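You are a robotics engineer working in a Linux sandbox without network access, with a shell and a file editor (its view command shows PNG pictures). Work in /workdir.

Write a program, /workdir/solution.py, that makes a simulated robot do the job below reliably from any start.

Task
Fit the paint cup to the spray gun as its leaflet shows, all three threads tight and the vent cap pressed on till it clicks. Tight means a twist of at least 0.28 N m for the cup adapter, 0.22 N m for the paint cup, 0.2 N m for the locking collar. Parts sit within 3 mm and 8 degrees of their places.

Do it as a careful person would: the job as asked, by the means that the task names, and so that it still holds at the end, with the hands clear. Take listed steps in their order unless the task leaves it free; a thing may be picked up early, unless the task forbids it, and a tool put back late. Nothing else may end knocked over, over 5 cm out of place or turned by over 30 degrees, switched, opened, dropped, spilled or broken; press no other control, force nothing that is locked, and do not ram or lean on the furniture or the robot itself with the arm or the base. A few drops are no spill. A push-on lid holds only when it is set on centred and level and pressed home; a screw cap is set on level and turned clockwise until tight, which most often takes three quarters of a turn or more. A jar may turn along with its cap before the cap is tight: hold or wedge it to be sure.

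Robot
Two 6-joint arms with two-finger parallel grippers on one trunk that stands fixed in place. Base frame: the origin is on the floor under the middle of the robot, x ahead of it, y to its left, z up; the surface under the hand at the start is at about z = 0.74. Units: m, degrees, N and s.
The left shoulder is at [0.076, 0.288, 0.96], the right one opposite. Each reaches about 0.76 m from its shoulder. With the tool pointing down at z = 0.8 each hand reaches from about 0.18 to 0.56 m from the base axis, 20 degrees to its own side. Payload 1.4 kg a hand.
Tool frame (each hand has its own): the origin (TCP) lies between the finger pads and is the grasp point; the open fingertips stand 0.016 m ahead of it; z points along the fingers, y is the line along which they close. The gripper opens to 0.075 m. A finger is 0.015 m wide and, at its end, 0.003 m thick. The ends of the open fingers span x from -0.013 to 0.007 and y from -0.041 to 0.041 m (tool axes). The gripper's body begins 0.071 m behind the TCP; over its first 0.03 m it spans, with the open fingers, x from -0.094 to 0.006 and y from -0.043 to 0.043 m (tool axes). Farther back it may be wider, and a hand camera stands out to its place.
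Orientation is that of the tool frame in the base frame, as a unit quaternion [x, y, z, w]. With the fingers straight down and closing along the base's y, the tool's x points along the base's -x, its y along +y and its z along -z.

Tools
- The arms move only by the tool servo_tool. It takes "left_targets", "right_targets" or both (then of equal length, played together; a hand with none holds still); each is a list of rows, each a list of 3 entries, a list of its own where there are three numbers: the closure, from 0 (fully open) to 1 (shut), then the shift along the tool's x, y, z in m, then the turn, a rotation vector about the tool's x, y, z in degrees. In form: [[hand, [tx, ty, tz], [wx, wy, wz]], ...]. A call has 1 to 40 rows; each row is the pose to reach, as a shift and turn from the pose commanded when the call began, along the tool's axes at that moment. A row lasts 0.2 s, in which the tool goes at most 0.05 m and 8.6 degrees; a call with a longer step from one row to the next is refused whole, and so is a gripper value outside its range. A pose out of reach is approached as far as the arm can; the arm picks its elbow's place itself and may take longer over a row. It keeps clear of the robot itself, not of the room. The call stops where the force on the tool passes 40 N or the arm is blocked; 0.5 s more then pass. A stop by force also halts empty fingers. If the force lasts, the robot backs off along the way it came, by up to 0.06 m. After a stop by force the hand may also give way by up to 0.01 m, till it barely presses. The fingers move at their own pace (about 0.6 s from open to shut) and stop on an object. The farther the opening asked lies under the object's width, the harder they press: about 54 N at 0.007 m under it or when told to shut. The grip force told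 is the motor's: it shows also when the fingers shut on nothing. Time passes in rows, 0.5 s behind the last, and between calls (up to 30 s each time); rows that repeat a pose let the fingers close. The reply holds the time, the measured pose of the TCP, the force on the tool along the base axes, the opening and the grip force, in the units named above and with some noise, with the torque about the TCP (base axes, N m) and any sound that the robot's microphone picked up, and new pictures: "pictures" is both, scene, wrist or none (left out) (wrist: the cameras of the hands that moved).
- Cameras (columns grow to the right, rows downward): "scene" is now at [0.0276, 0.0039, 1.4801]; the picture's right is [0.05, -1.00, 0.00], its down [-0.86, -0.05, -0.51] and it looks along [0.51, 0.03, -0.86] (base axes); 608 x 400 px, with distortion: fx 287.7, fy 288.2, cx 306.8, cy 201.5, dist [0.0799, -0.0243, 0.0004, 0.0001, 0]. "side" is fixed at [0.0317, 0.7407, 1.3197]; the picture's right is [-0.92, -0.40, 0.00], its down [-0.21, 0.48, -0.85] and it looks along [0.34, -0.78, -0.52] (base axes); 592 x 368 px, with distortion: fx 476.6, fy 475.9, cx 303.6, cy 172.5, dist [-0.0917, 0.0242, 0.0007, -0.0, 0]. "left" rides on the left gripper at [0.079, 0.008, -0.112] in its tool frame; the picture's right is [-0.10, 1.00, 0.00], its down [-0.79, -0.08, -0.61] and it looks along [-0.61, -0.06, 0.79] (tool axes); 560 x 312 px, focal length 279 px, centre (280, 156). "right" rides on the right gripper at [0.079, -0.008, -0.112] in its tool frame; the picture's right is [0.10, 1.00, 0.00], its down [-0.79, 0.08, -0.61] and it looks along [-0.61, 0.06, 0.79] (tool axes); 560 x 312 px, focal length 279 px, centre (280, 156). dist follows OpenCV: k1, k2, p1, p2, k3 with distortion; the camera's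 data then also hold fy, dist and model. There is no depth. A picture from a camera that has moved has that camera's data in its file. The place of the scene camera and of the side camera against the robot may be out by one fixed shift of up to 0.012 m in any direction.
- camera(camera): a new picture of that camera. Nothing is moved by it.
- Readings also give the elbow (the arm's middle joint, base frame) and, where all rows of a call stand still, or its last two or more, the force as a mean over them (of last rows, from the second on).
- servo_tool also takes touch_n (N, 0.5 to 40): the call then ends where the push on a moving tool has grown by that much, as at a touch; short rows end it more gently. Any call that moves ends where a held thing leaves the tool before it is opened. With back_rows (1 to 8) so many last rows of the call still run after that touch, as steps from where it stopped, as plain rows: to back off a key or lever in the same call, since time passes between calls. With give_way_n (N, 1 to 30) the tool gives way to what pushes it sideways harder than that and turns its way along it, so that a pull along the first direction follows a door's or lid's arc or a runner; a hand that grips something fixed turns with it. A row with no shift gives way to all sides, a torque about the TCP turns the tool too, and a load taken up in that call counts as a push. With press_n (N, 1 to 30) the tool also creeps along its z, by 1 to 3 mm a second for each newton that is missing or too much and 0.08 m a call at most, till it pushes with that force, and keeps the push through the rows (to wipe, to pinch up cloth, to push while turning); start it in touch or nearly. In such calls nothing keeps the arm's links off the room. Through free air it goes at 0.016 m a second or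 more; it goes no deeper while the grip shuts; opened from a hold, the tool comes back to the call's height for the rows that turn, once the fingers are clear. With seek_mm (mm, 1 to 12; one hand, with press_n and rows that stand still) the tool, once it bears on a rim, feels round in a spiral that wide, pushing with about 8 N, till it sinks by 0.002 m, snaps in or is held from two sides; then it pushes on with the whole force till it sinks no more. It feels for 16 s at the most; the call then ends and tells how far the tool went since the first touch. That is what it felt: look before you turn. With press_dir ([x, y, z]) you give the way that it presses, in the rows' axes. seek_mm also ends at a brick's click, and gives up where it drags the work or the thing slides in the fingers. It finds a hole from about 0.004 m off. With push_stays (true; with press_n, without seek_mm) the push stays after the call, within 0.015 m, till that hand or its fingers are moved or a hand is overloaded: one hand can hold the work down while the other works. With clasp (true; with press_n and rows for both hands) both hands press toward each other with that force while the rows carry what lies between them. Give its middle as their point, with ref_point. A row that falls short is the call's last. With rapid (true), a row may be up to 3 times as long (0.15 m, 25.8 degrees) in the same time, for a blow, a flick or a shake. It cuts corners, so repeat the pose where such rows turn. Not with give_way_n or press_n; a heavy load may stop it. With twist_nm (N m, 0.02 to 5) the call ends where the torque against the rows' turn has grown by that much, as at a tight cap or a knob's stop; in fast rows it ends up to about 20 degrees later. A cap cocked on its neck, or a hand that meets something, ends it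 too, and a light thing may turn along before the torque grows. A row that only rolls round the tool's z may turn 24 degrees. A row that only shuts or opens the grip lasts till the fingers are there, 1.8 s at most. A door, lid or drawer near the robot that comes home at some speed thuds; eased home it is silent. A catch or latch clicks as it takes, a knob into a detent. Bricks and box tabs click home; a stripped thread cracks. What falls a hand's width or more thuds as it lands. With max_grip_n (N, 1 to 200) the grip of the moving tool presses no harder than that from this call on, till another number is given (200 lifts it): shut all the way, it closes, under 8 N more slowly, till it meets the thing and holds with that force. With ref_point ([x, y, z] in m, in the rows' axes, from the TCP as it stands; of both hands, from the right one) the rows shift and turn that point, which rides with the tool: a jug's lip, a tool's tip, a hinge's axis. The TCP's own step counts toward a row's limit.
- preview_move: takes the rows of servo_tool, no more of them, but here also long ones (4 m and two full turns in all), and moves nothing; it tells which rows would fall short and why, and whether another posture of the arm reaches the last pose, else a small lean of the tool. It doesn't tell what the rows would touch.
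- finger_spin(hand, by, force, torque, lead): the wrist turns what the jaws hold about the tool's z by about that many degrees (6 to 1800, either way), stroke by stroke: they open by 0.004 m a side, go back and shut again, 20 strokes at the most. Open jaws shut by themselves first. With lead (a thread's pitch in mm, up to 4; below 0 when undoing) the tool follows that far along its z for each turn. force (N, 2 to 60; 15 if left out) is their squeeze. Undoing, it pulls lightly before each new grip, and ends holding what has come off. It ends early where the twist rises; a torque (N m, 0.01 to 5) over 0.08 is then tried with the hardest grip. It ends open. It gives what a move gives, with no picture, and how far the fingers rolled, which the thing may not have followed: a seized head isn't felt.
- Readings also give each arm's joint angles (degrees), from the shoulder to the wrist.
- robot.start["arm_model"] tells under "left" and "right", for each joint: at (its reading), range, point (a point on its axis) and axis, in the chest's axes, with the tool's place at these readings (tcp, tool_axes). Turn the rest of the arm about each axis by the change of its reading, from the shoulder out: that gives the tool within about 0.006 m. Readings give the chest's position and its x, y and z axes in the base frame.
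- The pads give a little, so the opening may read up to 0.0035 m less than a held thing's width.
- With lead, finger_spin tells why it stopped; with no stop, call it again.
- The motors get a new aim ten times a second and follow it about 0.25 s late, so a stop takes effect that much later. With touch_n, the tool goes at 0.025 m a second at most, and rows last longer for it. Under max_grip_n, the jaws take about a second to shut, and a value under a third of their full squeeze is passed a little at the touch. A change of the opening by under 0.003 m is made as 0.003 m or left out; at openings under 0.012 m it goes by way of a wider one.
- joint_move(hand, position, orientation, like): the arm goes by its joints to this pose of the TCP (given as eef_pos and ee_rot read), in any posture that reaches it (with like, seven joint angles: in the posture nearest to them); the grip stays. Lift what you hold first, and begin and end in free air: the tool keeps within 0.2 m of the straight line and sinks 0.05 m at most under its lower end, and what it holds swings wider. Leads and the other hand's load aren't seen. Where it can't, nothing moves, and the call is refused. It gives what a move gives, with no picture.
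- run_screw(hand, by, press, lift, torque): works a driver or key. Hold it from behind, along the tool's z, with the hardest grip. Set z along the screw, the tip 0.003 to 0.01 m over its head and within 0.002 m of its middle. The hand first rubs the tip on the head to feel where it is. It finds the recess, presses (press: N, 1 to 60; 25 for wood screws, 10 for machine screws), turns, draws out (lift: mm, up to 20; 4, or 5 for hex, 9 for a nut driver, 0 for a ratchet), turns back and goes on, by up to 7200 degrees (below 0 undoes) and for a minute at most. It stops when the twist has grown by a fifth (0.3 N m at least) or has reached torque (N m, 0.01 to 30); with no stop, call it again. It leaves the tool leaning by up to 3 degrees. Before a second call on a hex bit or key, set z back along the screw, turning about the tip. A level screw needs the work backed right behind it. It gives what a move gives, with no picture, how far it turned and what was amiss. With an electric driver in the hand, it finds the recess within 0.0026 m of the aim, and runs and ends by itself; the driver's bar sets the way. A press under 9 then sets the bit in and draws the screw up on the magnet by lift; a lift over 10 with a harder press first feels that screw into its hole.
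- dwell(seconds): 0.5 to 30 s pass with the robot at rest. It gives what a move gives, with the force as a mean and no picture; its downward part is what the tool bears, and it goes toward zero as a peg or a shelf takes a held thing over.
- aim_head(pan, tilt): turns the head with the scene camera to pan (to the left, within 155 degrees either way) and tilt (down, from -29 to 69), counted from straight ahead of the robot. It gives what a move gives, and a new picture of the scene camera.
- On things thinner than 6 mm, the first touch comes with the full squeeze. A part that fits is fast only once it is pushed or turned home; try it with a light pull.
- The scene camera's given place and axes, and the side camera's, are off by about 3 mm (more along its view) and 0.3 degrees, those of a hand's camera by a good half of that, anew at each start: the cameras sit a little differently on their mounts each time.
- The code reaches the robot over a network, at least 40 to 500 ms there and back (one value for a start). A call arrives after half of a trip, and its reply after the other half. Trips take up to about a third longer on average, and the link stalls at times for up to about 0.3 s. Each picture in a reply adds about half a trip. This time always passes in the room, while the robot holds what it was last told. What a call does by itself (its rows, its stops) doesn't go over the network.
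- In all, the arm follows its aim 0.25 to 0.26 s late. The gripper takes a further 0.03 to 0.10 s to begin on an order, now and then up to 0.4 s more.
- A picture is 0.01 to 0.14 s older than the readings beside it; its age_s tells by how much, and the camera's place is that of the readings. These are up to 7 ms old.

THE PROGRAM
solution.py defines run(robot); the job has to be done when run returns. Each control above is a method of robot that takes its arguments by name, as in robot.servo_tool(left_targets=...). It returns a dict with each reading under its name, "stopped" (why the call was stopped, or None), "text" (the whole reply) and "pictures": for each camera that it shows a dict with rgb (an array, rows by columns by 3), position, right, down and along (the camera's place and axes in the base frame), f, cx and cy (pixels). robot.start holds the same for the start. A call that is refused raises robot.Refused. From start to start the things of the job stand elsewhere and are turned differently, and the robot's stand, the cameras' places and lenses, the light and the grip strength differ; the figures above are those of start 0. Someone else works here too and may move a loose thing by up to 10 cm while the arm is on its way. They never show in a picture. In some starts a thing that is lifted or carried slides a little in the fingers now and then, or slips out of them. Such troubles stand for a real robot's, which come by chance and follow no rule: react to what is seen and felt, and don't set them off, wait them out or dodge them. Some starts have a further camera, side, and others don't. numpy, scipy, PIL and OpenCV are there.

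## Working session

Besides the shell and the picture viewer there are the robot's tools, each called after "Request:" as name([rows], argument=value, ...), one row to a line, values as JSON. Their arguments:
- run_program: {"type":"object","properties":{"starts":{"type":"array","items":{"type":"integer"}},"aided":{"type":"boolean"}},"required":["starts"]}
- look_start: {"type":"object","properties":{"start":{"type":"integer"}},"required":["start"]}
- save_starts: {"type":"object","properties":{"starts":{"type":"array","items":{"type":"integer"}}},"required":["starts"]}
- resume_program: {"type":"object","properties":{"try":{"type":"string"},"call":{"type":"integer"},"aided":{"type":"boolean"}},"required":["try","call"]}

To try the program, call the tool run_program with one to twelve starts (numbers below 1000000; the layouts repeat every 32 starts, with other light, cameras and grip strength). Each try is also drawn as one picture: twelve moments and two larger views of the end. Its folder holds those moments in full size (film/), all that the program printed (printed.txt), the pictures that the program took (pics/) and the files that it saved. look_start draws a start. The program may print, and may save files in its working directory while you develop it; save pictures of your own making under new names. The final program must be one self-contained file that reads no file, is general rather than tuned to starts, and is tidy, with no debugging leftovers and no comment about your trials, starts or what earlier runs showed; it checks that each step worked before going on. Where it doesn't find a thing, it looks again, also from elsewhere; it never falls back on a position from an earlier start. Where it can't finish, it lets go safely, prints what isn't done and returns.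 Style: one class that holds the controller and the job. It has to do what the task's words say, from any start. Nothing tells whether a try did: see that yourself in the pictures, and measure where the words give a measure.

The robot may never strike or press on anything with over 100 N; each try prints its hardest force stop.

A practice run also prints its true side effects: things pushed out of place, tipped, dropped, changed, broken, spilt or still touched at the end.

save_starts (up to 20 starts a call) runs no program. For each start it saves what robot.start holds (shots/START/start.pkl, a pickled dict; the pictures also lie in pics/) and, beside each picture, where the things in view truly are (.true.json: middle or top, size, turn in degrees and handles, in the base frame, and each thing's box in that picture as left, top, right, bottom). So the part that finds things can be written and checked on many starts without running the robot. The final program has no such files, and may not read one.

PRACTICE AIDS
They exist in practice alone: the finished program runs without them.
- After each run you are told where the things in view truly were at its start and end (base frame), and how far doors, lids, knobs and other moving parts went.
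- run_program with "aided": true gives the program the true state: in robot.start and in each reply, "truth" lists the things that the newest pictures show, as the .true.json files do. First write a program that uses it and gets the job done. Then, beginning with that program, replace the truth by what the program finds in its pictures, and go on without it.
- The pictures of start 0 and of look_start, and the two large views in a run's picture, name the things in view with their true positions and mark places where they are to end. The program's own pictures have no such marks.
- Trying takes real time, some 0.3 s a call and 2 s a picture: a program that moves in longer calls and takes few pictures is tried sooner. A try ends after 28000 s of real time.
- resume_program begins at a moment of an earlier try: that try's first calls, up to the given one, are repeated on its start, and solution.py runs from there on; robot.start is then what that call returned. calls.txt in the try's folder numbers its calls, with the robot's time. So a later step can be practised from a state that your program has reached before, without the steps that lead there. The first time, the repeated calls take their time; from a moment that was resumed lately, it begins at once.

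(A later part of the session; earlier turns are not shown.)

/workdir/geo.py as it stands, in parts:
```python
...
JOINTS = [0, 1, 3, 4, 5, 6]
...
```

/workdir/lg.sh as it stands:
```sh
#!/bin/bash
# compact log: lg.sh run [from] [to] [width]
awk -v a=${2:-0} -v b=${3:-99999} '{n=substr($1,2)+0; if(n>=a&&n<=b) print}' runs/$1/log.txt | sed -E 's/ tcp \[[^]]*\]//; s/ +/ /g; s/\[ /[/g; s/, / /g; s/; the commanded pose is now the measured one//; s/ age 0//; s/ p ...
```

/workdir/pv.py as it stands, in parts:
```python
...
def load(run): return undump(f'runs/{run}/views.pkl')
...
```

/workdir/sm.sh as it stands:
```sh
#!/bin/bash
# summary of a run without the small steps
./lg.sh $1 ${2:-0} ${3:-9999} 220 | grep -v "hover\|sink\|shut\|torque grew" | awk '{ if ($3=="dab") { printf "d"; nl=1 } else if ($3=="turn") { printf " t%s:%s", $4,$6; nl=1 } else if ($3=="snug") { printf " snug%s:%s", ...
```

Request:
run_program(starts=[273,275,276,278,280,281,283,284,286,270,272,268], aided=true)

```text
start 273: the program ran to its end; ended at 551 s after 320 calls; force stops 0; side effects: none; picture: runs/026_start273/film.png
truly, at the start (base frame, m): sealing ring middle [0.436, 0.088, 0.753], turned 172.0 degrees; plug filter middle [0.489, 0.049, 0.761], turned -112.0 degrees; cup liner middle [0.363, 0.064, 0.771], turned 128.0 degrees; paint strainer middle [0.542, -0.015, 0.757], turned -141.0 degrees; cup lid middle [0.509, -0.252, 0.763], turned -92.0 degrees; cup adapter middle [0.547, 0.197, 0.762], turned -173.0 degrees; paint cup middle [0.37, -0.117, 0.78], turned -79.0 degrees; locking collar middle [0.535, -0.164, 0.767], turned -105.0 degrees; vent cap middle [0.287, -0.06, 0.747], turned -111.0 degrees; spray gun middle [0.447, -0.014,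 0.817], turned -90.0 degrees; gun parts board middle [0.427, 0.003, 0.791], turned -90.0 degrees; spray gun leaflet middle [0.711, -0.004, 0.873], turned -96.0 degrees
truly, at the end (base frame, m): sealing ring middle [0.447, 0.003, 0.867], turned -159.0 degrees; plug filter middle [0.392, 0.264, 0.761], turned -102.0 degrees; cup liner middle [0.363, 0.064, 0.771], turned 128.0 degrees; paint strainer middle [0.542, -0.015, 0.757], turned -141.0 degrees; cup lid middle [0.509, -0.252, 0.763], turned -92.0 degrees; cup adapter middle [0.447, 0.004, 0.884], turned 75.0 degrees; paint cup middle [0.37, -0.117, 0.78], turned -79.0 degrees; locking collar middle [0.535, -0.164, 0.767], turned -105.0 degrees; vent cap middle [0.287, -0.06, 0.747], turned -111.0 degrees; spray gun middle [0.447, -0.014, 0.817], turned -90.0 degrees; gun parts board middle [0.427, 0.003, 0.791], turned -90.0 degrees
The sealing ring is fitted.
The cup adapter is fitted.
Setback: row 4 steps farther than a row can; nothing moved.
Not done: plug filter, paint cup, cup liner, paint strainer, cup lid, locking collar, vent cap.

start 275: the program ran to its end; ended at 1687 s after 1017 calls; force stops 0; side effects: none; picture: runs/026_start275/film.png
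truly, at the start (base frame, m): sealing ring middle [0.514, -0.032, 0.749], turned -148.0 degrees; plug filter middle [0.338, 0.072, 0.761], turned 179.0 degrees; cup liner middle [0.31, 0.201, 0.771], turned 5.0 degrees; paint strainer middle [0.24, -0.032, 0.755], turned 54.0 degrees; cup lid middle [0.522, -0.169, 0.759], turned -109.0 degrees; cup adapter middle [0.275, 0.327, 0.762], turned 142.0 degrees; paint cup middle [0.496, 0.223, 0.78], turned -70.0 degrees; locking collar middle [0.359, -0.292, 0.767], turned -98.0 degrees; vent cap middle [0.313, -0.059, 0.756], turned 41.0 degrees; spray gun middle [0.397, 0.036, 0.817], turned -90.0 degrees; gun parts board middle [0.377, 0.053, 0.791], turned -90.0 degrees; spray gun leaflet middle [0.665, 0.115, 0.873], turned -88.0 degrees
truly, at the end (base frame, m): sealing ring middle [0.398, 0.053, 0.867], turned -140.0 degrees; plug filter middle [0.397, 0.053, 0.897], turned 165.0 degrees; cup liner middle [0.398, 0.053, 0.933], turned -14.0 degrees; paint strainer middle [0.398, 0.053, 0.955], turned -50.0 degrees; cup lid middle [0.398, 0.053, 0.972], turned -72.0 degrees; cup adapter middle [0.397, 0.053, 0.884], turned 5.0 degrees; paint cup middle [0.397, 0.053, 0.916], turned -115.0 degrees; locking collar middle [0.397, 0.053, 0.954], turned -70.0 degrees; vent cap middle [0.398, 0.053, 0.987], turned -37.0 degrees; spray gun middle [0.397, 0.036, 0.817], turned -90.0 degrees; gun parts board middle [0.377, 0.053, 0.791], turned -90.0 degrees
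The sealing ring is fitted.
The cup adapter is fitted.
The plug filter is fitted.
The paint cup is fitted.
The cup liner is fitted.
The paint strainer is fitted.
The cup lid is fitted.
The locking collar is fitted.
The vent cap is fitted.

start 276: the program ran to its end; ended at 1867 s after 1145 calls; force stops 0; side effects: none; picture: runs/026_start276/film.png
truly, at the start (base frame, m): sealing ring middle [0.478, 0.179, 0.753], turned 137.0 degrees; plug filter middle [0.382, 0.103, 0.761], turned -169.0 degrees; cup liner middle [0.284, 0.286, 0.768], turned 5.0 degrees; paint strainer middle [0.449, -0.366, 0.757], turned -122.0 degrees; cup lid middle [0.302, -0.136, 0.763], turned -132.0 degrees; cup adapter middle [0.337, 0.023, 0.762], turned 10.0 degrees; paint cup middle [0.528, -0.022, 0.78], turned -154.0 degrees; locking collar middle [0.549, -0.262, 0.767], turned -142.0 degrees; vent cap middle [0.424, -0.281, 0.756], turned 147.0 degrees; spray gun middle [0.447, -0.064, 0.817], turned -90.0 degrees; gun parts board middle [0.427, -0.047, 0.791], turned -90.0 degrees
truly, at the end (base frame, m): sealing ring middle [0.447, -0.047, 0.867], turned 126.0 degrees; plug filter middle [0.447, -0.047, 0.897], turned -96.0 degrees; cup liner middle [0.447, -0.046, 0.933], turned -118.0 degrees; paint strainer middle [0.447, -0.046, 0.955], turned -73.0 degrees; cup lid middle [0.448, -0.046, 0.972], turned -174.0 degrees; cup adapter middle [0.447, -0.047, 0.884], turned -69.0 degrees; paint cup middle [0.447, -0.047, 0.916], turned -162.0 degrees; locking collar middle [0.447, -0.047, 0.954], turned -102.0 degrees; vent cap middle [0.448, -0.046, 0.986], turned -162.0 degrees; spray gun middle [0.447, -0.064, 0.817], turned -91.0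 degrees; gun parts board middle [0.427, -0.047, 0.791], turned -90.0 degrees
The sealing ring is fitted.
The cup adapter is fitted.
The plug filter is fitted.
The paint cup is fitted.
The cup liner is fitted.
The paint strainer is fitted.
The cup lid is fitted.
The locking collar is fitted.
The vent cap is fitted.

start 278: the program ran to its end; ended at 1565 s after 1079 calls; force stops 0; side effects: none; picture: runs/026_start278/film.png
truly, at the start (base frame, m): sealing ring middle [0.525, -0.007, 0.753], turned 86.0 degrees; plug filter middle [0.396, 0.217, 0.761], turned -109.0 degrees; cup liner middle [0.318, 0.071, 0.771], turned -6.0 degrees; paint strainer middle [0.343, 0.169, 0.757], turned 71.0 degrees; cup lid middle [0.382, -0.035, 0.763], turned -120.0 degrees; cup adapter middle [0.475, 0.44, 0.762], turned -88.0 degrees; paint cup middle [0.312, 0.406, 0.78], turned -19.0 degrees; locking collar middle [0.281, -0.015, 0.764], turned 24.0 degrees; vent cap middle [0.51, 0.137, 0.756], turned 103.0 degrees; spray gun middle [0.447, 0.086, 0.817], turned -90.0 degrees; gun parts board middle [0.427, 0.103, 0.791], turned -90.0 degrees
truly, at the end (base frame, m): sealing ring middle [0.447, 0.104, 0.867], turned 23.0 degrees; plug filter middle [0.447, 0.103, 0.897], turned -37.0 degrees; cup liner middle [0.447, 0.103, 0.933], turned -5.0 degrees; paint strainer middle [0.447, 0.104, 0.955], turned 43.0 degrees; cup lid middle [0.447, 0.103, 0.972], turned -108.0 degrees; cup adapter middle [0.447, 0.104, 0.884], turned 163.0 degrees; paint cup middle [0.447, 0.104, 0.916], turned -41.0 degrees; locking collar middle [0.447, 0.104, 0.954], turned 133.0 degrees; vent cap middle [0.447, 0.103, 0.986], turned 163.0 degrees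; spray gun middle [0.447, 0.086, 0.817], turned -90.0 degrees; gun parts board middle [0.427, 0.103, 0.791], turned -90.0 degrees
The sealing ring is fitted.
The cup adapter is fitted.
Setback: the plug filter slipped out of the fingers.
The plug filter is fitted.
The paint cup is fitted.
The cup liner is fitted.
The paint strainer is fitted.
The cup lid is fitted.
The locking collar is fitted.
The vent cap is fitted.

start 280: the program ran to its end; ended at 1745 s after 942 calls; force stops 0; side effects: none; picture: runs/026_start280/film.png
truly, at the start (base frame, m): sealing ring middle [0.39, 0.286, 0.753], turned 162.0 degrees; plug filter middle [0.222, 0.116, 0.761], turned 24.0 degrees; cup liner middle [0.214, 0.24, 0.771], turned 176.0 degrees; paint strainer middle [0.212, -0.199, 0.757], turned 103.0 degrees; cup lid middle [0.389, -0.133, 0.763], turned 12.0 degrees; cup adapter middle [0.206, 0.022, 0.762], turned -69.0 degrees; paint cup middle [0.455, 0.272, 0.78], turned 116.0 degrees; locking collar middle [0.472, 0.023, 0.764], turned -86.0 degrees; vent cap middle [0.404, 0.084, 0.756], turned -37.0 degrees; spray gun middle [0.347, 0.086, 0.817], turned -90.0 degrees; gun parts board middle [0.327, 0.103, 0.791], turned -90.0 degrees; spray gun leaflet middle [0.628, 0.17, 0.873], turned -90.0 degrees
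truly, at the end (base frame, m): sealing ring middle [0.348, 0.103, 0.867], turned 163.0 degrees; plug filter middle [0.348, 0.103, 0.897], turned 99.0 degrees; cup liner middle [0.348, 0.104, 0.933], turned 10.0 degrees; paint strainer middle [0.348, 0.104, 0.955], turned -164.0 degrees; cup lid middle [0.347, 0.104, 0.972], turned 64.0 degrees; cup adapter middle [0.347, 0.104, 0.884], turned 160.0 degrees; paint cup middle [0.347, 0.104, 0.916], turned 88.0 degrees; locking collar middle [0.347, 0.104, 0.954], turned -129.0 degrees; vent cap middle [0.347, 0.104, 0.986], turned -126.0 degrees; spray gun middle [0.347, 0.086, 0.817], turned -90.0 degrees; gun parts board middle [0.327, 0.103, 0.791], turned -90.0 degrees; spray gun leaflet middle [0.628, 0.17, 0.873], turned -90.0 degrees
The sealing ring is fitted.
The cup adapter is fitted.
The plug filter is fitted.
The paint cup is fitted.
Setback: the right arm found no clear way.
The cup liner is fitted.
The paint strainer is fitted.
The cup lid is fitted.
The locking collar is fitted.
The vent cap is fitted.

start 281: the program ran to its end; ended at 1963 s after 1189 calls; force stops 0; side effects: none; picture: runs/026_start281/film.png
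truly, at the start (base frame, m): sealing ring middle [0.435, 0.04, 0.744], turned -29.0 degrees; plug filter middle [0.48, 0.077, 0.761], turned -144.0 degrees; cup liner middle [0.434, 0.323, 0.768], turned -174.0 degrees; paint strainer middle [0.573, 0.104, 0.757], turned -58.0 degrees; cup lid middle [0.514, -0.097, 0.763], turned 42.0 degrees; cup adapter middle [0.48, 0.155, 0.762], turned -167.0 degrees; paint cup middle [0.494, -0.018, 0.78], turned -178.0 degrees; locking collar middle [0.681, -0.052, 0.767], turned 178.0 degrees; vent cap middle [0.479, -0.32, 0.756], turned -50.0 degrees; spray gun middle [0.597, -0.014, 0.817], turned -90.0 degrees
truly, at the end (base frame, m): sealing ring middle [0.597, 0.003, 0.867], turned 13.0 degrees; plug filter middle [0.597, 0.003, 0.897], turned 145.0 degrees; cup liner middle [0.597, 0.004, 0.933], turned 86.0 degrees; paint strainer middle [0.597, 0.004, 0.955], turned -70.0 degrees; cup lid middle [0.597, 0.004, 0.972], turned 18.0 degrees; cup adapter middle [0.597, 0.004, 0.884], turned 50.0 degrees; paint cup middle [0.597, 0.004, 0.916], turned 138.0 degrees; locking collar middle [0.597, 0.004, 0.954], turned -154.0 degrees; vent cap middle [0.597, 0.004, 0.986], turned 20.0 degrees
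The sealing ring is fitted.
The cup adapter is fitted.
The plug filter is fitted.
The paint cup is fitted.
The cup liner is fitted.
The paint strainer is fitted.
The cup lid is fitted.
The locking collar is fitted.
The vent cap is fitted.

start 283: the program ran to its end; ended at 1661 s after 1054 calls; force stops 0; side effects: none; picture: runs/026_start283/film.png
truly, at the start (base frame, m): sealing ring middle [0.362, 0.168, 0.753], turned -127.0 degrees; plug filter middle [0.34, 0.261, 0.761], turned -6.0 degrees; cup liner middle [0.556, 0.208, 0.771], turned -80.0 degrees; paint strainer middle [0.285, -0.053, 0.754], turned -149.0 degrees; cup lid middle [0.365, 0.1, 0.763], turned -131.0 degrees; cup adapter middle [0.406, 0.384, 0.762], turned 49.0 degrees; paint cup middle [0.6, -0.003, 0.766], turned 72.0 degrees; locking collar middle [0.326, -0.246, 0.767], turned -48.0 degrees; vent cap middle [0.355, -0.127, 0.756], turned 66.0 degrees; spray gun middle [0.447, 0.086, 0.817], turned -90.0 degrees; gun parts board middle [0.427, 0.103, 0.791], turned -90.0 degrees
truly, at the end (base frame, m): sealing ring middle [0.447, 0.104, 0.867], turned -82.0 degrees; plug filter middle [0.448, 0.103, 0.897], turned -110.0 degrees; cup liner middle [0.447, 0.103, 0.933], turned -89.0 degrees; paint strainer middle [0.447, 0.103, 0.955], turned -38.0 degrees; cup lid middle [0.448, 0.104, 0.972], turned -161.0 degrees; cup adapter middle [0.447, 0.104, 0.884], turned 174.0 degrees; paint cup middle [0.447, 0.104, 0.916], turned 114.0 degrees; locking collar middle [0.447, 0.104, 0.954], turned -59.0 degrees; vent cap middle [0.448, 0.104, 0.986], turned 45.0 degrees; spray gun middle [0.447, 0.086, 0.817], turned -91.0 degrees; gun parts board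 middle [0.427, 0.103, 0.791], turned -90.0 degrees
The sealing ring is fitted.
Setback: the cup adapter is no longer where it was.
The cup adapter is fitted.
The plug filter is fitted.
The paint cup is fitted.
The cup liner is fitted.
The paint strainer is fitted.
The cup lid is fitted.
The locking collar is fitted.
The vent cap is fitted.

start 284: the program ran to its end; ended at 1821 s after 1118 calls; force stops 0; side effects: none; picture: runs/026_start284/film.png
truly, at the start (base frame, m): sealing ring middle [0.341, 0.311, 0.75], turned 169.0 degrees; plug filter middle [0.513, 0.332, 0.761], turned 28.0 degrees; cup liner middle [0.419, -0.014, 0.771], turned -91.0 degrees; paint strainer middle [0.591, -0.061, 0.757], turned 153.0 degrees; cup lid middle [0.349, -0.268, 0.763], turned -144.0 degrees; cup adapter middle [0.455, 0.317, 0.762], turned 67.0 degrees; paint cup middle [0.66, -0.154, 0.766], turned 89.0 degrees; locking collar middle [0.585, -0.308, 0.767], turned 6.0 degrees; vent cap middle [0.519, -0.223, 0.756], turned -119.0 degrees; gun parts board middle [0.477, 0.003, 0.791], turned -90.0 degrees; spray gun middle [0.497, -0.014, 0.817], turned -90.0 degrees; spray gun leaflet middle [0.776, 0.08, 0.873], turned -87.0 degrees
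truly, at the end (base frame, m): sealing ring middle [0.498, 0.003, 0.867], turned 138.0 degrees; plug filter middle [0.498, 0.003, 0.897], turned 4.0 degrees; cup liner middle [0.498, 0.003, 0.933], turned -175.0 degrees; paint strainer middle [0.499, 0.003, 0.955], turned 122.0 degrees; cup lid middle [0.499, 0.004, 0.972], turned -145.0 degrees; cup adapter middle [0.498, 0.003, 0.884], turned -2.0 degrees; paint cup middle [0.498, 0.003, 0.916], turned 121.0 degrees; locking collar middle [0.498, 0.003, 0.954], turned 37.0 degrees; vent cap middle [0.499, 0.004, 0.986], turned -98.0 degrees; spray gun middle [0.498, -0.014, 0.817], turned -90.0 degrees; gun parts board middle [0.478, 0.003, 0.791], turned -90.0 degrees
Setback: the fingers missed the sealing ring.
The sealing ring is fitted.
The cup adapter is fitted.
The plug filter is fitted.
The paint cup is fitted.
The cup liner is fitted.
The paint strainer is fitted.
The cup lid is fitted.
The locking collar is fitted.
The vent cap is fitted.

start 286: the program ran to its end; ended at 1458 s after 987 calls; force stops 0; side effects: none; picture: runs/026_start286/film.png
truly, at the start (base frame, m): sealing ring middle [0.274, 0.231, 0.753], turned -34.0 degrees; plug filter middle [0.52, 0.362, 0.752], turned 78.0 degrees; cup liner middle [0.28, 0.433, 0.771], turned 117.0 degrees; paint strainer middle [0.52, -0.193, 0.754], turned -43.0 degrees; cup lid middle [0.263, -0.121, 0.763], turned 112.0 degrees; cup adapter middle [0.36, 0.412, 0.762], turned 142.0 degrees; paint cup middle [0.486, 0.231, 0.78], turned 106.0 degrees; locking collar middle [0.492, -0.055, 0.767], turned -38.0 degrees; vent cap middle [0.456, -0.131, 0.756], turned -156.0 degrees; spray gun middle [0.397, 0.086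, 0.817], turned -90.0 degrees; gun parts board middle [0.377, 0.103, 0.791], turned -90.0 degrees
truly, at the end (base frame, m): sealing ring middle [0.398, 0.103, 0.867], turned -156.0 degrees; plug filter middle [0.397, 0.104, 0.897], turned 54.0 degrees; cup liner middle [0.398, 0.103, 0.933], turned 142.0 degrees; paint strainer middle [0.398, 0.104, 0.955], turned -4.0 degrees; cup lid middle [0.398, 0.104, 0.972], turned 142.0 degrees; cup adapter middle [0.397, 0.104, 0.884], turned 49.0 degrees; paint cup middle [0.397, 0.104, 0.916], turned 72.0 degrees; locking collar middle [0.397, 0.104, 0.954], turned -65.0 degrees; vent cap middle [0.398, 0.104, 0.986], turned -107.0 degrees; spray gun middle [0.397, 0.086, 0.817], turned -90.0 degrees; gun parts board middle [0.377, 0.103, 0.791], turned -90.0 degrees
The sealing ring is fitted.
The cup adapter is fitted.
The plug filter is fitted.
The paint cup is fitted.
The cup liner is fitted.
The paint strainer is fitted.
The cup lid is fitted.
The locking collar is fitted.
The vent cap is fitted.

start 270: the program ran to its end; ended at 2241 s after 1163 calls; force stops 0; side effects: sg cup on the floor; picture: runs/026_start270/film.png
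truly, at the start (base frame, m): sealing ring middle [0.513, 0.119, 0.75], turned 47.0 degrees; plug filter middle [0.248, 0.144, 0.761], turned 63.0 degrees; cup liner middle [0.447, 0.071, 0.771], turned -19.0 degrees; paint strainer middle [0.273, -0.296, 0.757], turned -16.0 degrees; cup lid middle [0.482, -0.345, 0.763], turned -96.0 degrees; cup adapter middle [0.233, -0.163, 0.757], turned -122.0 degrees; paint cup middle [0.259, 0.297, 0.78], turned 19.0 degrees; locking collar middle [0.322, -0.188, 0.767], turned 165.0 degrees; vent cap middle [0.341, -0.386, 0.756], turned 83.0 degrees; spray gun middle [0.397, -0.064, 0.817], turned -90.0 degrees; gun parts board middle [0.377, -0.047, 0.791], turned -90.0 degrees
truly, at the end (base frame, m): sealing ring middle [0.397, -0.047, 0.867], turned -2.0 degrees; plug filter middle [0.397, -0.047, 0.897], turned 5.0 degrees; cup liner middle [0.447, 0.071, 0.771], turned -19.0 degrees; paint strainer middle [0.273, -0.296, 0.757], turned -16.0 degrees; cup lid middle [0.482, -0.345, 0.763], turned -96.0 degrees; cup adapter middle [0.397, -0.047, 0.884], turned -56.0 degrees; paint cup middle [0.251, 0.363, 0.026], turned 9.0 degrees; locking collar middle [0.322, -0.188, 0.767], turned 165.0 degrees; vent cap middle [0.341, -0.386, 0.756], turned 83.0 degrees; spray gun middle [0.397, -0.064, 0.817], turned -90.0 degrees; gun parts board middle [0.377, -0.047, 0.791], turned -90.0 degrees; spray gun leaflet middle [0.658, -0.123, 0.873], turned -95.0 degrees; colour wheel leaflet middle [0.896, 0.173, 0.873], turned -90.0 degrees
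The sealing ring is fitted.
The cup adapter is fitted.
The plug filter is fitted.
Setback: the paint cup is no longer where it was.
Setback: the paint cup was not found.
Setback: the paint cup was not found.
Setback: the paint cup was not found.
Setback: the paint cup was not found.
Setback: the paint cup was not found.
Setback: the paint cup was not found.
capped

start 272: the program ran to its end; ended at 1707 s after 1053 calls; force stops 0; side effects: none; picture: runs/026_start272/film.png
truly, at the start (base frame, m): sealing ring middle [0.48, 0.348, 0.753], turned 145.0 degrees; plug filter middle [0.448, 0.132, 0.761], turned -14.0 degrees; cup liner middle [0.489, 0.193, 0.771], turned 94.0 degrees; paint strainer middle [0.274, 0.099, 0.757], turned 38.0 degrees; cup lid middle [0.253, 0.016, 0.763], turned 88.0 degrees; cup adapter middle [0.304, 0.404, 0.762], turned -17.0 degrees; paint cup middle [0.323, 0.277, 0.78], turned 73.0 degrees; locking collar middle [0.241, -0.061, 0.766], turned 10.0 degrees; vent cap middle [0.236, -0.129, 0.747], turned 78.0 degrees; spray gun middle [0.397, 0.086, 0.817], turned -90.0 degrees; gun parts board middle [0.377, 0.103, 0.791], turned -90.0 degrees; spray gun leaflet middle [0.633, 0.195, 0.873], turned -90.0 degrees
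truly, at the end (base frame, m): sealing ring middle [0.397, 0.104, 0.867], turned 154.0 degrees; plug filter middle [0.396, 0.104, 0.897], turned -83.0 degrees; cup liner middle [0.397, 0.104, 0.933], turned 42.0 degrees; paint strainer middle [0.397, 0.104, 0.955], turned 124.0 degrees; cup lid middle [0.397, 0.104, 0.972], turned 130.0 degrees; cup adapter middle [0.396, 0.104, 0.884], turned -102.0 degrees; paint cup middle [0.396, 0.104, 0.916], turned 70.0 degrees; locking collar middle [0.396, 0.104, 0.954], turned -83.0 degrees; vent cap middle [0.397, 0.104, 0.986], turned -161.0 degrees; spray gun middle [0.396, 0.086, 0.817], turned -90.0 degrees; gun parts board middle [0.376, 0.104, 0.791], turned -90.0 degrees; spray gun leaflet middle [0.633, 0.195, 0.873], turned -90.0 degrees
The sealing ring is fitted.
The cup adapter is fitted.
The plug filter is fitted.
Setback: the paint cup has slid in the fingers.
The paint cup is fitted.
The cup liner is fitted.
The paint strainer is fitted.
The cup lid is fitted.
The locking collar is fitted.
Setback: the fingers missed the vent cap.
The vent cap is fitted.

start 268: the program ran to its end; ended at 1248 s after 825 calls; force stops 0; side effects: none; picture: runs/026_start268/film.png
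truly, at the start (base frame, m): sealing ring middle [0.398, -0.038, 0.753], turned 30.0 degrees; plug filter middle [0.511, 0.296, 0.761], turned 100.0 degrees; cup liner middle [0.635, 0.024, 0.771], turned 131.0 degrees; paint strainer middle [0.475, -0.295, 0.757], turned -65.0 degrees; cup lid middle [0.406, -0.183, 0.763], turned 178.0 degrees; cup adapter middle [0.673, 0.245, 0.757], turned 58.0 degrees; paint cup middle [0.504, 0.375, 0.78], turned 140.0 degrees; locking collar middle [0.435, 0.079, 0.767], turned 87.0 degrees; vent cap middle [0.538, -0.215, 0.756], turned 111.0 degrees; gun parts board middle [0.527, 0.053, 0.791], turned -90.0 degrees; spray gun middle [0.547, 0.036, 0.817], turned -90.0 degrees
truly, at the end (base frame, m): sealing ring middle [0.547, 0.053, 0.867], turned 109.0 degrees; plug filter middle [0.547, 0.053, 0.897], turned 57.0 degrees; cup liner middle [0.546, 0.054, 0.933], turned 101.0 degrees; paint strainer middle [0.501, -0.118, 0.757], turned 24.0 degrees; cup lid middle [0.406, -0.183, 0.763], turned 178.0 degrees; cup adapter middle [0.547, 0.053, 0.884], turned -21.0 degrees; paint cup middle [0.547, 0.053, 0.916], turned 97.0 degrees; locking collar middle [0.44, 0.022, 0.767], turned 88.0 degrees; vent cap middle [0.538, -0.215, 0.756], turned 111.0 degrees; spray gun middle [0.547, 0.036, 0.817], turned -90.0 degrees; gun parts board middle [0.527, 0.053, 0.791], turned -90.0 degrees
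The sealing ring is fitted.
The cup adapter is fitted.
The plug filter is fitted.
The paint cup is fitted.
The cup liner is fitted.
Setback: the fingers missed the paint strainer.
Setback: row 9 steps farther than a row can; nothing moved.
Not done: paint strainer, cup lid, locking collar, vent cap.
```

```bash
cd /workdir; ./lg.sh 026_start273 262 330 200 | tail -32
```

```text
[262 468] tight 34.6 tw 0.39 lag [-0.3 -1.9 0.5] F [-0.2 0.5 0.1] T [-0.07 0.05 0.34] w 0.0255 58.0
[266 472] tight 36.1 tw 0.43 lag [0.1 -1.9 0.4] F [-0.9 -1.4 0.3] T [0.04 -0.02 0.35] w 0.0255 58.2
[270 477] tight 37.6 tw 0.44 lag [0.5 -1.4 0.7] F [0.0 -1.6 -0.1] T [0.09 0.06 0.34] w 0.0255 58.7
[272 479] tight 38.4 tw 0.42 lag [0.1 -1.8 0.6] F [-1.5 -1.3 -0.5] T [-0.02 0.01 0.42] w 0.0255 58.4
[276 484] tight 40.0 tw 0.51 lag [0.2 -1.9 0.5] F [-0.7 -0.4 -0.1] T [-0.01 -0.01 0.42] w 0.0255 57.4
[285 497] inspect adapter 0.70 at [0.1 0.3 -0. ] lean 0.2 gun [0.1 -0.2] vs truth [0.2 -0.8 -0. ] tilt 0
[285 497] ==== plug filter real 1065
[291 507] close filter 0.71 [41.5 45.3 -103.2] tilt 0 vs truth [-0.5 -0.7 -1.2] tilt 0
[291 507] gone lid 0.36
[291 507] gone liner 0.37
[291 507] plan filter left r 6 pitch 0 level 19.0 contact 10.0 play 20 cost 1.0/3.9 z [0.3 0. -100. ] 
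[295 517] sight 0.51 sup 0.62 moved [3.1 -2.8 1.3] own [82.6 -26.6 -166. ]
[302 527] shut lag [0.2 -0.7 0.9] F [0.7 -0.3 1.0] T [-0.05 0.01 0.03] w 0.0113 22.6
[303 528] SETBACK row 4 steps farther than a row can; nothing moved
[306 535] grip own 0.48 0 3.5 vs truth [-3.4 0.6 2.8] tilt 1
[308 538] sink 0.7 part [-58.6 261.4 -119.8] lag [1.3 -1.8 2.8] F [0.5 0.3 0.9] T [0.01 0.02 0.01] w 0.0113 22.6
[309 539] sink 0.1 part [-59.1 261.1 -123.8] lag [0.9 -2.1 2.2] F [1.3 0.6 -0.2] T [-0.01 0.04 -0.01] w 0.0113 22.2
[310 540] sink 0.5 part [-58.6 261.4 -126.4] lag [1.3 -1.9 2.6] F [0.3 0.3 0.3] T [0.01 0.0 -0.01] w 0.0113 22.0
[311 541] sink 0.0 part [-59.6 261.6 -130.4] lag [0.4 -1.6 1.5] F [-0.6 -0.8 -0.8] T [-0.01 -0.01 0.0] w 0.0113 22.5
[312 542] sink 0.7 part [-58.4 261. -132.7] lag [1.4 -2.3 2.3] F [1.0 0.1 -0.4] T [-0.03 0.02 0.01] w 0.0113 21.8
[313 543] sink 2.1 part [-58.5 261.8 -134.3] lag [1.3 -1.4 3.7] F [-0.2 -0.4 2.3] T [-0.03 0.01 0.01] w 0.0113 22.2
[314 544] sink 4.6 part [-58.4 261.6 -134.8] lag [1.4 -1.6 6.2] F [-0.1 -0.4 4.1] T [-0.02 0.02 0.02] w 0.0113 22.3
[319 551] END real 1131
```

```bash
cd /workdir && ./lg.sh 026_start268 770 830 200 | tail -40; ./sm.sh 026_start270 380 520 190 | head -30
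```

```text
[772 1175] shut lag [1.7 2.6 0.8] F [-0.7 -1.1 1.1] T [0.02 0.02 0.04] w 0.0106 22.1
[773 1176] SETBACK the fingers missed the paint strainer
[780 1185] close strainer 0.46 [-60.7 -370.7 -111.8] tilt 13 vs truth [-2.7 -0.7 3.2] tilt 0
[780 1185] plan strainer right r 26 pitch 50 level 17.2 contact 8.5 play 20 cost 0.1/2.2 z [2.5 -60.9 -79.2] 
[783 1192] sight 0.40 sup 0.37 moved [0. -0. -2.5] own [9.4 -141.8 -96.8]
[788 1198] shut lag [-0.1 2.9 -2. ] F [-2.2 0.0 0.5] T [0.01 -0.02 0.0] w 0.0502 25.3
[791 1201] grip own 0.26 0 2.2 vs truth [-1.6 -1.3 2.1] tilt 0
[794 1208] grip own 0.25 16 2.9 vs truth [1.4 -1.2 0.1] tilt 13
[802 1220] line strainer own 0.65 0 0.7 sup 0.63 0.41 at [-1.6 2.1 11.7] lean 16.0 gun [0.4 0.1] vs truth [1.5 0.5 1.1] tilt 12
[803 1222] SETBACK row 9 steps farther than a row can; nothing moved
[809 1231] grip own 0.34 0 1.4 vs truth [-2.4 1.9 1.4] tilt 4
[811 1233] sink 3.5 part [-54.1 -171.3 -178.9] lag [1.2 3.1 3.2] F [0.7 -0.2 0.2] T [-0.02 -0.01 0.04] w 0.0502 25.3
[812 1234] sink 2.8 part [-55.1 -172.5 -184.3] lag [0.2 2. 2.5] F [0.2 -0.4 -0.3] T [0.05 0.05 0.01] w 0.0502 25.3
[813 1236] sink 3.1 part [-54.8 -172. -187. ] lag [0.5 2.5 2.8] F [0.7 0.8 -0.7] T [0.01 0.0 0.0] w 0.0502 25.1
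[814 1237] sink 2.3 part [-54.7 -172.3 -190.8] lag [0.7 2.1 2. ] F [-0.8 -0.4 1.2] T [-0.02 0.05 0.0] w 0.0502 24.9
[815 1238] sink 3.1 part [-53.6 -172.2 -192.9] lag [1.6 2.1 2.9] F [0.0 0.3 0.4] T [-0.01 0.02 0.01] w 0.0502 24.7
[816 1239] sink 2.6 part [-54.7 -172.4 -196.5] lag [0.6 2. 2.3] F [0.2 0.1 0.4] T [-0.04 0.0 -0.01] w 0.0502 25.0
[817 1240] sink 4.6 part [-52.8 -171.4 -197.4] lag [2.3 3. 4.5] F [-0.9 -0.8 1.7] T [-0.02 0.05 -0.01] w 0.0502 25.0
[818 1241] sink 7.4 part [-51.3 -170.9 -197.7] lag [3.6 3.3 7.4] F [-0.4 0.9 0.8] T [0.04 0.02 0.0] w 0.0502 25.3
[819 1242] sink 9.9 part [-48.9 -169.8 -198.2] lag [5.6 4.3 10.1] F [0.1 0.6 1.7] T [0.0 0.04 0.02] w 0.0502 25.1
[824 1248] END real 2404
 T31.9:0.40 T33.4:0.48
[395 571] inspect adapter 0.64 at [0.1 -0.4 0.1] lean 0.8 gun [0.2 0. ] vs truth [0.2 -0.2 0.1] tilt 0
[395 571] ==== plug filter real 1362
[403 584] close filter 0.66 [-154. 186.9 -94.6] tilt 1 vs truth [-5. -4.1 7.4] tilt 0
[403 584] gone cup 0.36
[403 584] plan filter right r 6 pitch 15 level 20.6 contact 8.5 play 20 cost 0.1/1.6 z [-5.9 25.8 -96.4] 
[408 598] sight 0.51 sup 0.63 moved [3.9 0.9 -1.9] own [-25.4 111.8 -140.3]
[415 606] grip own 0.45 0 7.0 vs truth [-0.8 0.8 0.5] tilt 1
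[418 610] grip own 0.42 0 0.7 vs truth [0.7 -2.2 -0.1] tilt 1
[426 622] line filter own 0.75 0 1.0 sup 0.69 0.68 at [-1.1 -0.6 20.9] lean 0.8 gun [0.9 0.3] vs truth [0.7 -0.1 -0.1] tilt 1
d
[442 642] line filter own 0.49 0 0.7 sup 0.65 0.57 at [0.3 -0.2 -0.2] lean 1.1 gun [0.9 0.2] vs truth [0.8 -0.3 -0.2] tilt 1
[453 658] inspect filter 0.51 at [0.9 -0. 0.1] lean 1.5 gun [0.6 0.3] vs truth [1. -0. 0.1] tilt 0
[453 658] ==== paint cup real 1473
[461 671] close cup 0.63 [-143.1 341.7 -77. ] tilt 1 vs truth [-5.1 -2.3 6. ] tilt 0
[461 671] gone lid 0.39
[461 671] gone cup 0.39
[461 671] plan cup left r 26 pitch 25 level 34.4 contact 22.5 play 20 cost 0.0/0.5 z [19.8 -36.4 -91. ] 
[464 685] sight 0.06 sup 0.56 moved [-2.5 0.8 -2.5] own [58.8 -121.8 -107.3]
[464 685] SETBACK the paint cup is no longer where it was
[465 687] > heard: thud
[471 694] close cup 0.17 [-140.2 368. -89.5] tilt 23 vs truth [5.8 -42. 747.5] tilt 90
[480 708] spot cup 0.23 [92.7 274.4 -77.1] tilt 33 vs truth [238.7 -135.6 759.9] tilt 90
[486 745] close cup 0.18 [104. 281.3 -78.1] tilt 22 vs truth [250. -128.7 758.9] tilt 90
[512 780] spot cup 0.25 [-37.9 -375.2 -86.6] tilt 10 vs truth [108.1 -785.2 750.4] tilt 90
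[518 817] close cup 0.22 [-34.6 -384.1 -89.5] tilt 8 vs truth [111.4 -794.1 747.5] tilt 90
```

```bash
cd /workdir && cat > tmp/a1.py <<'E'
from devj import *
import sys
run,a,b=sys.argv[1],int(sys.argv[2]),int(sys.argv[3])
C=pickle.load(open(f'runs/{run}/calls.pkl','rb'))
for n in range(a,b+1):
    c,k,r,aim=C[n-1]
    print(n,c,{x:(len(y) if x.endswith('targets') else y) for x,y in k.items()},'t %.1f'%r['clock'],'L',np.array(r['left_eef_pos'])*1000,np.array(r['left_joint angles'])[JOINTS],'w',r['left_grip_width'],'F',r['left_ft_force'],'| R',np.array(r['right_eef_pos'])*1000,np.array(r['right_joint angles'])[JOINTS])
E
export PYTHONPATH=.; python tmp/a1.py 026_start273 294 304; echo; python tmp/a1.py 026_start268 800 804; echo; python tmp/a1.py 026_start270 453 467; cat pv.py
```

```text
# pv.py run n1,n2.. name : raw crops with truth centre marks
from devj import *
import sys
def load(run): return undump(f'runs/{run}/views.pkl')
def crop(v,at,half,size=260,things=()):
    v=revive(copy.copy(v)); t=list(things) or [body(BOSS,at+9)]
    return draw(v,t,size=size,at=at,half=half)
if __name__=='__main__':
    vs=load(sys.argv[1]); a,b=int(sys.argv[2]),int(sys.argv[3]); ims=[]
    for v in vs:
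        if a<=v.n<=b:
            v=revive(v); im=np.ascontiguousarray((255*(v.rgb[::-1,::-1]/255.)**0.8).astype(np.uint8)); cv2.putText(im,f'{v.n} {v.camera}',(2,14),0,0.5,(255,255,0)); ims.append(im)
    sheet(ims,int(sys.argv[4]) if len(sys.argv)>4 else 3)Traceback (most recent call last):
  File "/workdir/tmp/a1.py", line 1, in <module>
    from devj import *
  File "/workdir/devj.py", line 1, in <module>
    from job import *
  File "/workdir/job.py", line 1, in <module>
    from det import *
  File "/workdir/det.py", line 1, in <module>
    from parts import *
  File "/workdir/parts.py", line 1, in <module>
    from vis import *
  File "/workdir/vis.py", line 1, in <module>
    from geo import *
  File "/workdir/geo.py", line 5, in <module>
    import cv2
ModuleNotFoundError: No module named 'cv2'
Traceback (most recent call last):
  File "/workdir/tmp/a1.py", line 1, in <module>
    from devj import *
  File "/workdir/devj.py", line 1, in <module>
    from job import *
  File "/workdir/job.py", line 1, in <module>
    from det import *
  File "/workdir/det.py", line 1, in <module>
    from parts import *
  File "/workdir/parts.py", line 1, in <module>
    from vis import *
  File "/workdir/vis.py", line 1, in <module>
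    from geo import *
  File "/workdir/geo.py", line 5, in <module>
    import cv2
ModuleNotFoundError: No module named 'cv2'
Traceback (most recent call last):
  File "/workdir/tmp/a1.py", line 1, in <module>
    from devj import *
  File "/workdir/devj.py", line 1, in <module>
    from job import *
  File "/workdir/job.py", line 1, in <module>
    from det import *
  File "/workdir/det.py", line 1, in <module>
    from parts import *
  File "/workdir/parts.py", line 1, in <module>
    from vis import *
  File "/workdir/vis.py", line 1, in <module>
    from geo import *
  File "/workdir/geo.py", line 5, in <module>
    import cv2
ModuleNotFoundError: No module named 'cv2'
```

```bash
cd /workdir && mv tmp/a1.py a1.py; python a1.py 026_start273 294 304; echo; python a1.py 026_start268 800 804; echo; python a1.py 026_start270 453 467
```

```text
294 servo_tool {'pictures': 'wrist', 'left_targets': 1} t 516.2 L [491.1  37.3 813.9] [30.1 68.8 34.4 70.  90.6 16.2] w 0.0324 F [-2.2, 1.5, -0.3] | R [ 292.6 -334.6  985.3] [-10.1  -9.7 111.4  66.3  85.5  -8.2]
295 servo_tool {'pictures': 'wrist', 'left_targets': 1} t 517.3 L [491.2  37.3 814. ] [30.1 68.8 34.4 70.  90.6 16.2] w 0.0324 F [-2.6, 1.5, 0.4] | R [ 292.6 -334.6  985.3] [-10.1  -9.7 111.4  66.3  85.5  -8.2]
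296 servo_tool {'left_targets': 4} t 519.0 L [492.7  34.5 782.9] [30.3 72.9 33.3 67.7 90.4 16. ] w 0.0324 F [-1.4, 0.0, 0.4] | R [ 292.6 -334.6  985.3] [-10.1  -9.7 111.4  66.3  85.5  -8.2]
297 servo_tool {'left_targets': 2} t 520.1 L [494.   33.4 776.5] [30.3 74.2 32.2 67.5 90.4 16. ] w 0.0324 F [-1.9, 2.2, 0.3] | R [ 292.6 -334.6  985.3] [-10.1  -9.7 111.4  66.3  85.5  -8.2]
298 servo_tool {'left_targets': 2} t 521.4 L [493.1  32.8 774. ] [30.5 74.  33.3 66.7 90.5 16. ] w 0.0324 F [0.0, 0.1, 0.1] | R [ 292.6 -334.6  985.3] [-10.1  -9.7 111.4  66.3  85.5  -8.2]
299 servo_tool {'left_targets': 2} t 522.5 L [494.8  31.7 783.6] [30.5 73.1 32.9 67.3 90.5 16. ] w 0.0324 F [-2.3, 0.4, 0.3] | R [ 292.6 -334.6  985.3] [-10.1  -9.7 111.4  66.3  85.5  -8.2]
300 servo_tool {'left_targets': 2} t 523.7 L [490.3  34.9 772.4] [30.4 73.3 35.1 66.1 90.4 16. ] w 0.0324 F [2.1, -0.9, 0.4] | R [ 292.6 -334.6  985.3] [-10.1  -9.7 111.4  66.3  85.5  -8.2]
301 servo_tool {'left_targets': 2} t 524.8 L [494.1  31.5 780.1] [30.5 73.1 33.7 66.6 90.4 16. ] w 0.0324 F [2.8, -1.5, -0.4] | R [ 292.6 -334.6  985.3] [-10.1  -9.7 111.4  66.3  85.5  -8.2]
302 servo_tool {'left_targets': 1, 'max_grip_n': 25} t 527.0 L [495.8  32.1 783.4] [30.3 73.4 32.2 67.6 90.3 16. ] w 0.0113 F [0.7, -0.3, 1.0] | R [ 292.6 -334.6  985.3] [-10.1  -9.7 111.4  66.3  85.5  -8.2]
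303 servo_tool {'left_targets': 2} t 528.4 L [496.8  32.3 790.1] [30.3 73.3 31.  68.7 90.4 16. ] w 0.0113 F [4.0, -1.1, -0.3] | R [ 292.6 -334.6  985.3] [-10.1  -9.7 111.4  66.3  85.5  -8.2]
304 preview {'left_targets': 19} t 528.4 L [496.8  32.3 790.1] [30.3 73.3 31.  68.7 90.4 16. ] w 0.0113 F [4.0, -1.1, -0.3] | R [ 292.6 -334.6  985.3] [-10.1  -9.7 111.4  66.3  85.5  -8.2]

800 servo_tool {'left_targets': 18} t 1218.7 L [ 400.5  156.7 1013.2] [ 30.4 -11.5 119.7  23.1 111.5  17.4] w 0.075 F [-1.1, 1.6, -1.6] | R [529.3  58.1 998.5] [34.6 34.5 70.3 20.8 78.5 -6.7]
801 servo_tool {'pictures': 'wrist', 'left_targets': 1} t 1219.5 L [ 400.4  156.9 1013.2] [ 30.4 -11.6 119.8  23.1 111.5  17.4] w 0.075 F [0.8, -0.5, -0.8] | R [529.3  58.1 998.5] [34.6 34.5 70.3 20.8 78.5 -6.7]
802 servo_tool {'pictures': 'wrist', 'right_targets': 1} t 1220.4 L [ 400.4  156.9 1013.3] [ 30.4 -11.6 119.8  23.1 111.5  17.4] w 0.075 F [-0.2, -0.3, 0.0] | R [529.3  58.1 998.5] [34.6 34.5 70.3 20.8 78.5 -6.7]
803 servo_tool {'right_targets': 2} t 1221.9 L [ 400.4  156.9 1013.3] [ 30.4 -11.6 119.8  23.1 111.5  17.4] w 0.075 F [0.1, -0.1, -0.9] | R [ 529.    57.9 1000. ] [34.6 34.5 70.  21.2 78.5 -6.7]
804 servo_tool {'right_targets': 3} t 1223.2 L [ 400.4  156.8 1013.4] [ 30.4 -11.6 119.7  23.1 111.5  17.4] w 0.075 F [0.2, -0.2, 0.0] | R [ 529.8   57.9 1013.5] [34.6 34.4 67.3 23.7 78.5 -6.7]

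453 servo_tool {'pictures': 'wrist', 'right_targets': 1} t 658.3 L [294.9 328.9 976.9] [ -6.2  -4.  108.4  69.6  87.5 -13.6] w 0.0153 F [0.4, -0.9, 0.2] | R [365.8 -42.3 938. ] [ 50.2  21.5  90.9  56.7 128.   68.7]
454 preview {'right_targets': 15} t 658.3 L [294.9 328.9 976.9] [ -6.2  -4.  108.4  69.6  87.5 -13.6] w 0.0153 F [0.4, -0.9, 0.2] | R [365.8 -42.3 938. ] [ 50.2  21.5  90.9  56.7 128.   68.7]
455 servo_tool {'right_targets': 15} t 663.0 L [294.9 328.9 976.9] [ -6.3  -4.  108.4  69.6  87.5 -13.6] w 0.0153 F [-0.4, -0.4, 0.5] | R [ 294.3 -331.9  978.6] [ -7.1  -5.  108.8  68.9  88.9  -7.6]
456 preview {'left_targets': 11} t 663.0 L [294.9 328.9 976.9] [ -6.3  -4.  108.4  69.6  87.5 -13.6] w 0.0153 F [-0.4, -0.4, 0.5] | R [ 294.3 -331.9  978.6] [ -7.1  -5.  108.8  68.9  88.9  -7.6]
457 servo_tool {'left_targets': 11} t 665.9 L [254.6 302.3 845.3] [ -2.4 -14.1 148.1  32.3  80.1 -31.9] w 0.0746 F [1.0, 0.1, 0.0] | R [ 294.2 -332.   978.6] [ -7.1  -4.9 108.8  68.9  89.   -7.6]
458 servo_tool {'pictures': 'wrist', 'left_targets': 1} t 666.7 L [254.8 302.3 845.2] [ -2.4 -14.1 148.1  32.2  80.1 -31.8] w 0.0746 F [0.0, -0.1, 0.2] | R [ 294.2 -332.   978.6] [ -7.1  -4.9 108.8  68.9  89.   -7.6]
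459 preview {'left_targets': 15} t 666.7 L [254.8 302.3 845.2] [ -2.4 -14.1 148.1  32.2  80.1 -31.8] w 0.0746 F [0.0, -0.1, 0.2] | R [ 294.2 -332.   978.6] [ -7.1  -4.9 108.8  68.9  89.   -7.6]
460 servo_tool {'left_targets': 15} t 670.5 L [251.4 291.4 846.9] [  6.3  -9.  143.5  41.1 106.9  57.5] w 0.0746 F [-0.1, -0.7, 0.1] | R [ 294.1 -332.   978.5] [ -7.1  -5.  108.8  68.9  89.   -7.6]
461 servo_tool {'pictures': 'wrist', 'left_targets': 1} t 671.2 L [251.1 291.5 846.7] [  6.3  -9.  143.5  41.  106.9  57.5] w 0.0746 F [0.3, 0.4, -0.2] | R [ 294.1 -332.   978.5] [ -7.1  -5.  108.8  68.9  89.   -7.6]
462 preview {'left_targets': 22} t 671.2 L [251.1 291.5 846.7] [  6.3  -9.  143.5  41.  106.9  57.5] w 0.0746 F [0.3, 0.4, -0.2] | R [ 294.1 -332.   978.5] [ -7.1  -5.  108.8  68.9  89.   -7.6]
463 servo_tool {'left_targets': 22} t 684.5 L [256.  307.2 812.9] [-10.9  -4.8 150.   30.7  65.6 -76.1] w 0.0715 F [0.0, -1.6, -0.7] | R [ 293.9 -332.1  978.4] [ -7.2  -5.  108.9  68.9  88.9  -7.6]
464 servo_tool {'pictures': 'wrist', 'left_targets': 1} t 685.2 L [256.  307.1 812.9] [-10.9  -4.8 150.   30.7  65.6 -76.1] w 0.0715 F [-0.2, 0.6, 0.5] | R [ 293.9 -332.1  978.4] [ -7.2  -5.  108.9  68.9  88.9  -7.6]
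465 servo_tool {'left_targets': 4} t 686.8 L [255.  306.4 850.3] [-10.7 -11.3 144.8  42.7  65.6 -76.2] w 0.0715 F [-0.5, 0.2, -0.8] | R [ 293.8 -332.1  978.4] [ -7.2  -5.  108.9  68.9  88.9  -7.6]
466 preview {'left_targets': 5} t 686.8 L [255.  306.4 850.3] [-10.7 -11.3 144.8  42.7  65.6 -76.2] w 0.0715 F [-0.5, 0.2, -0.8] | R [ 293.8 -332.1  978.4] [ -7.2  -5.  108.9  68.9  88.9  -7.6]
467 servo_tool {'left_targets': 5} t 688.4 L [258.2 301.9 844.3] [ -5.3  -9.7 144.7  40.1  70.4 -71.1] w 0.0746 F [0.2, -0.2, 0.5] | R [ 293.8 -332.1  978.4] [ -7.2  -5.  108.9  68.9  88.9  -7.6]
```

```bash
cd /workdir && python pv.py 026_start270 455 472 3
```

```text
(no output)
```

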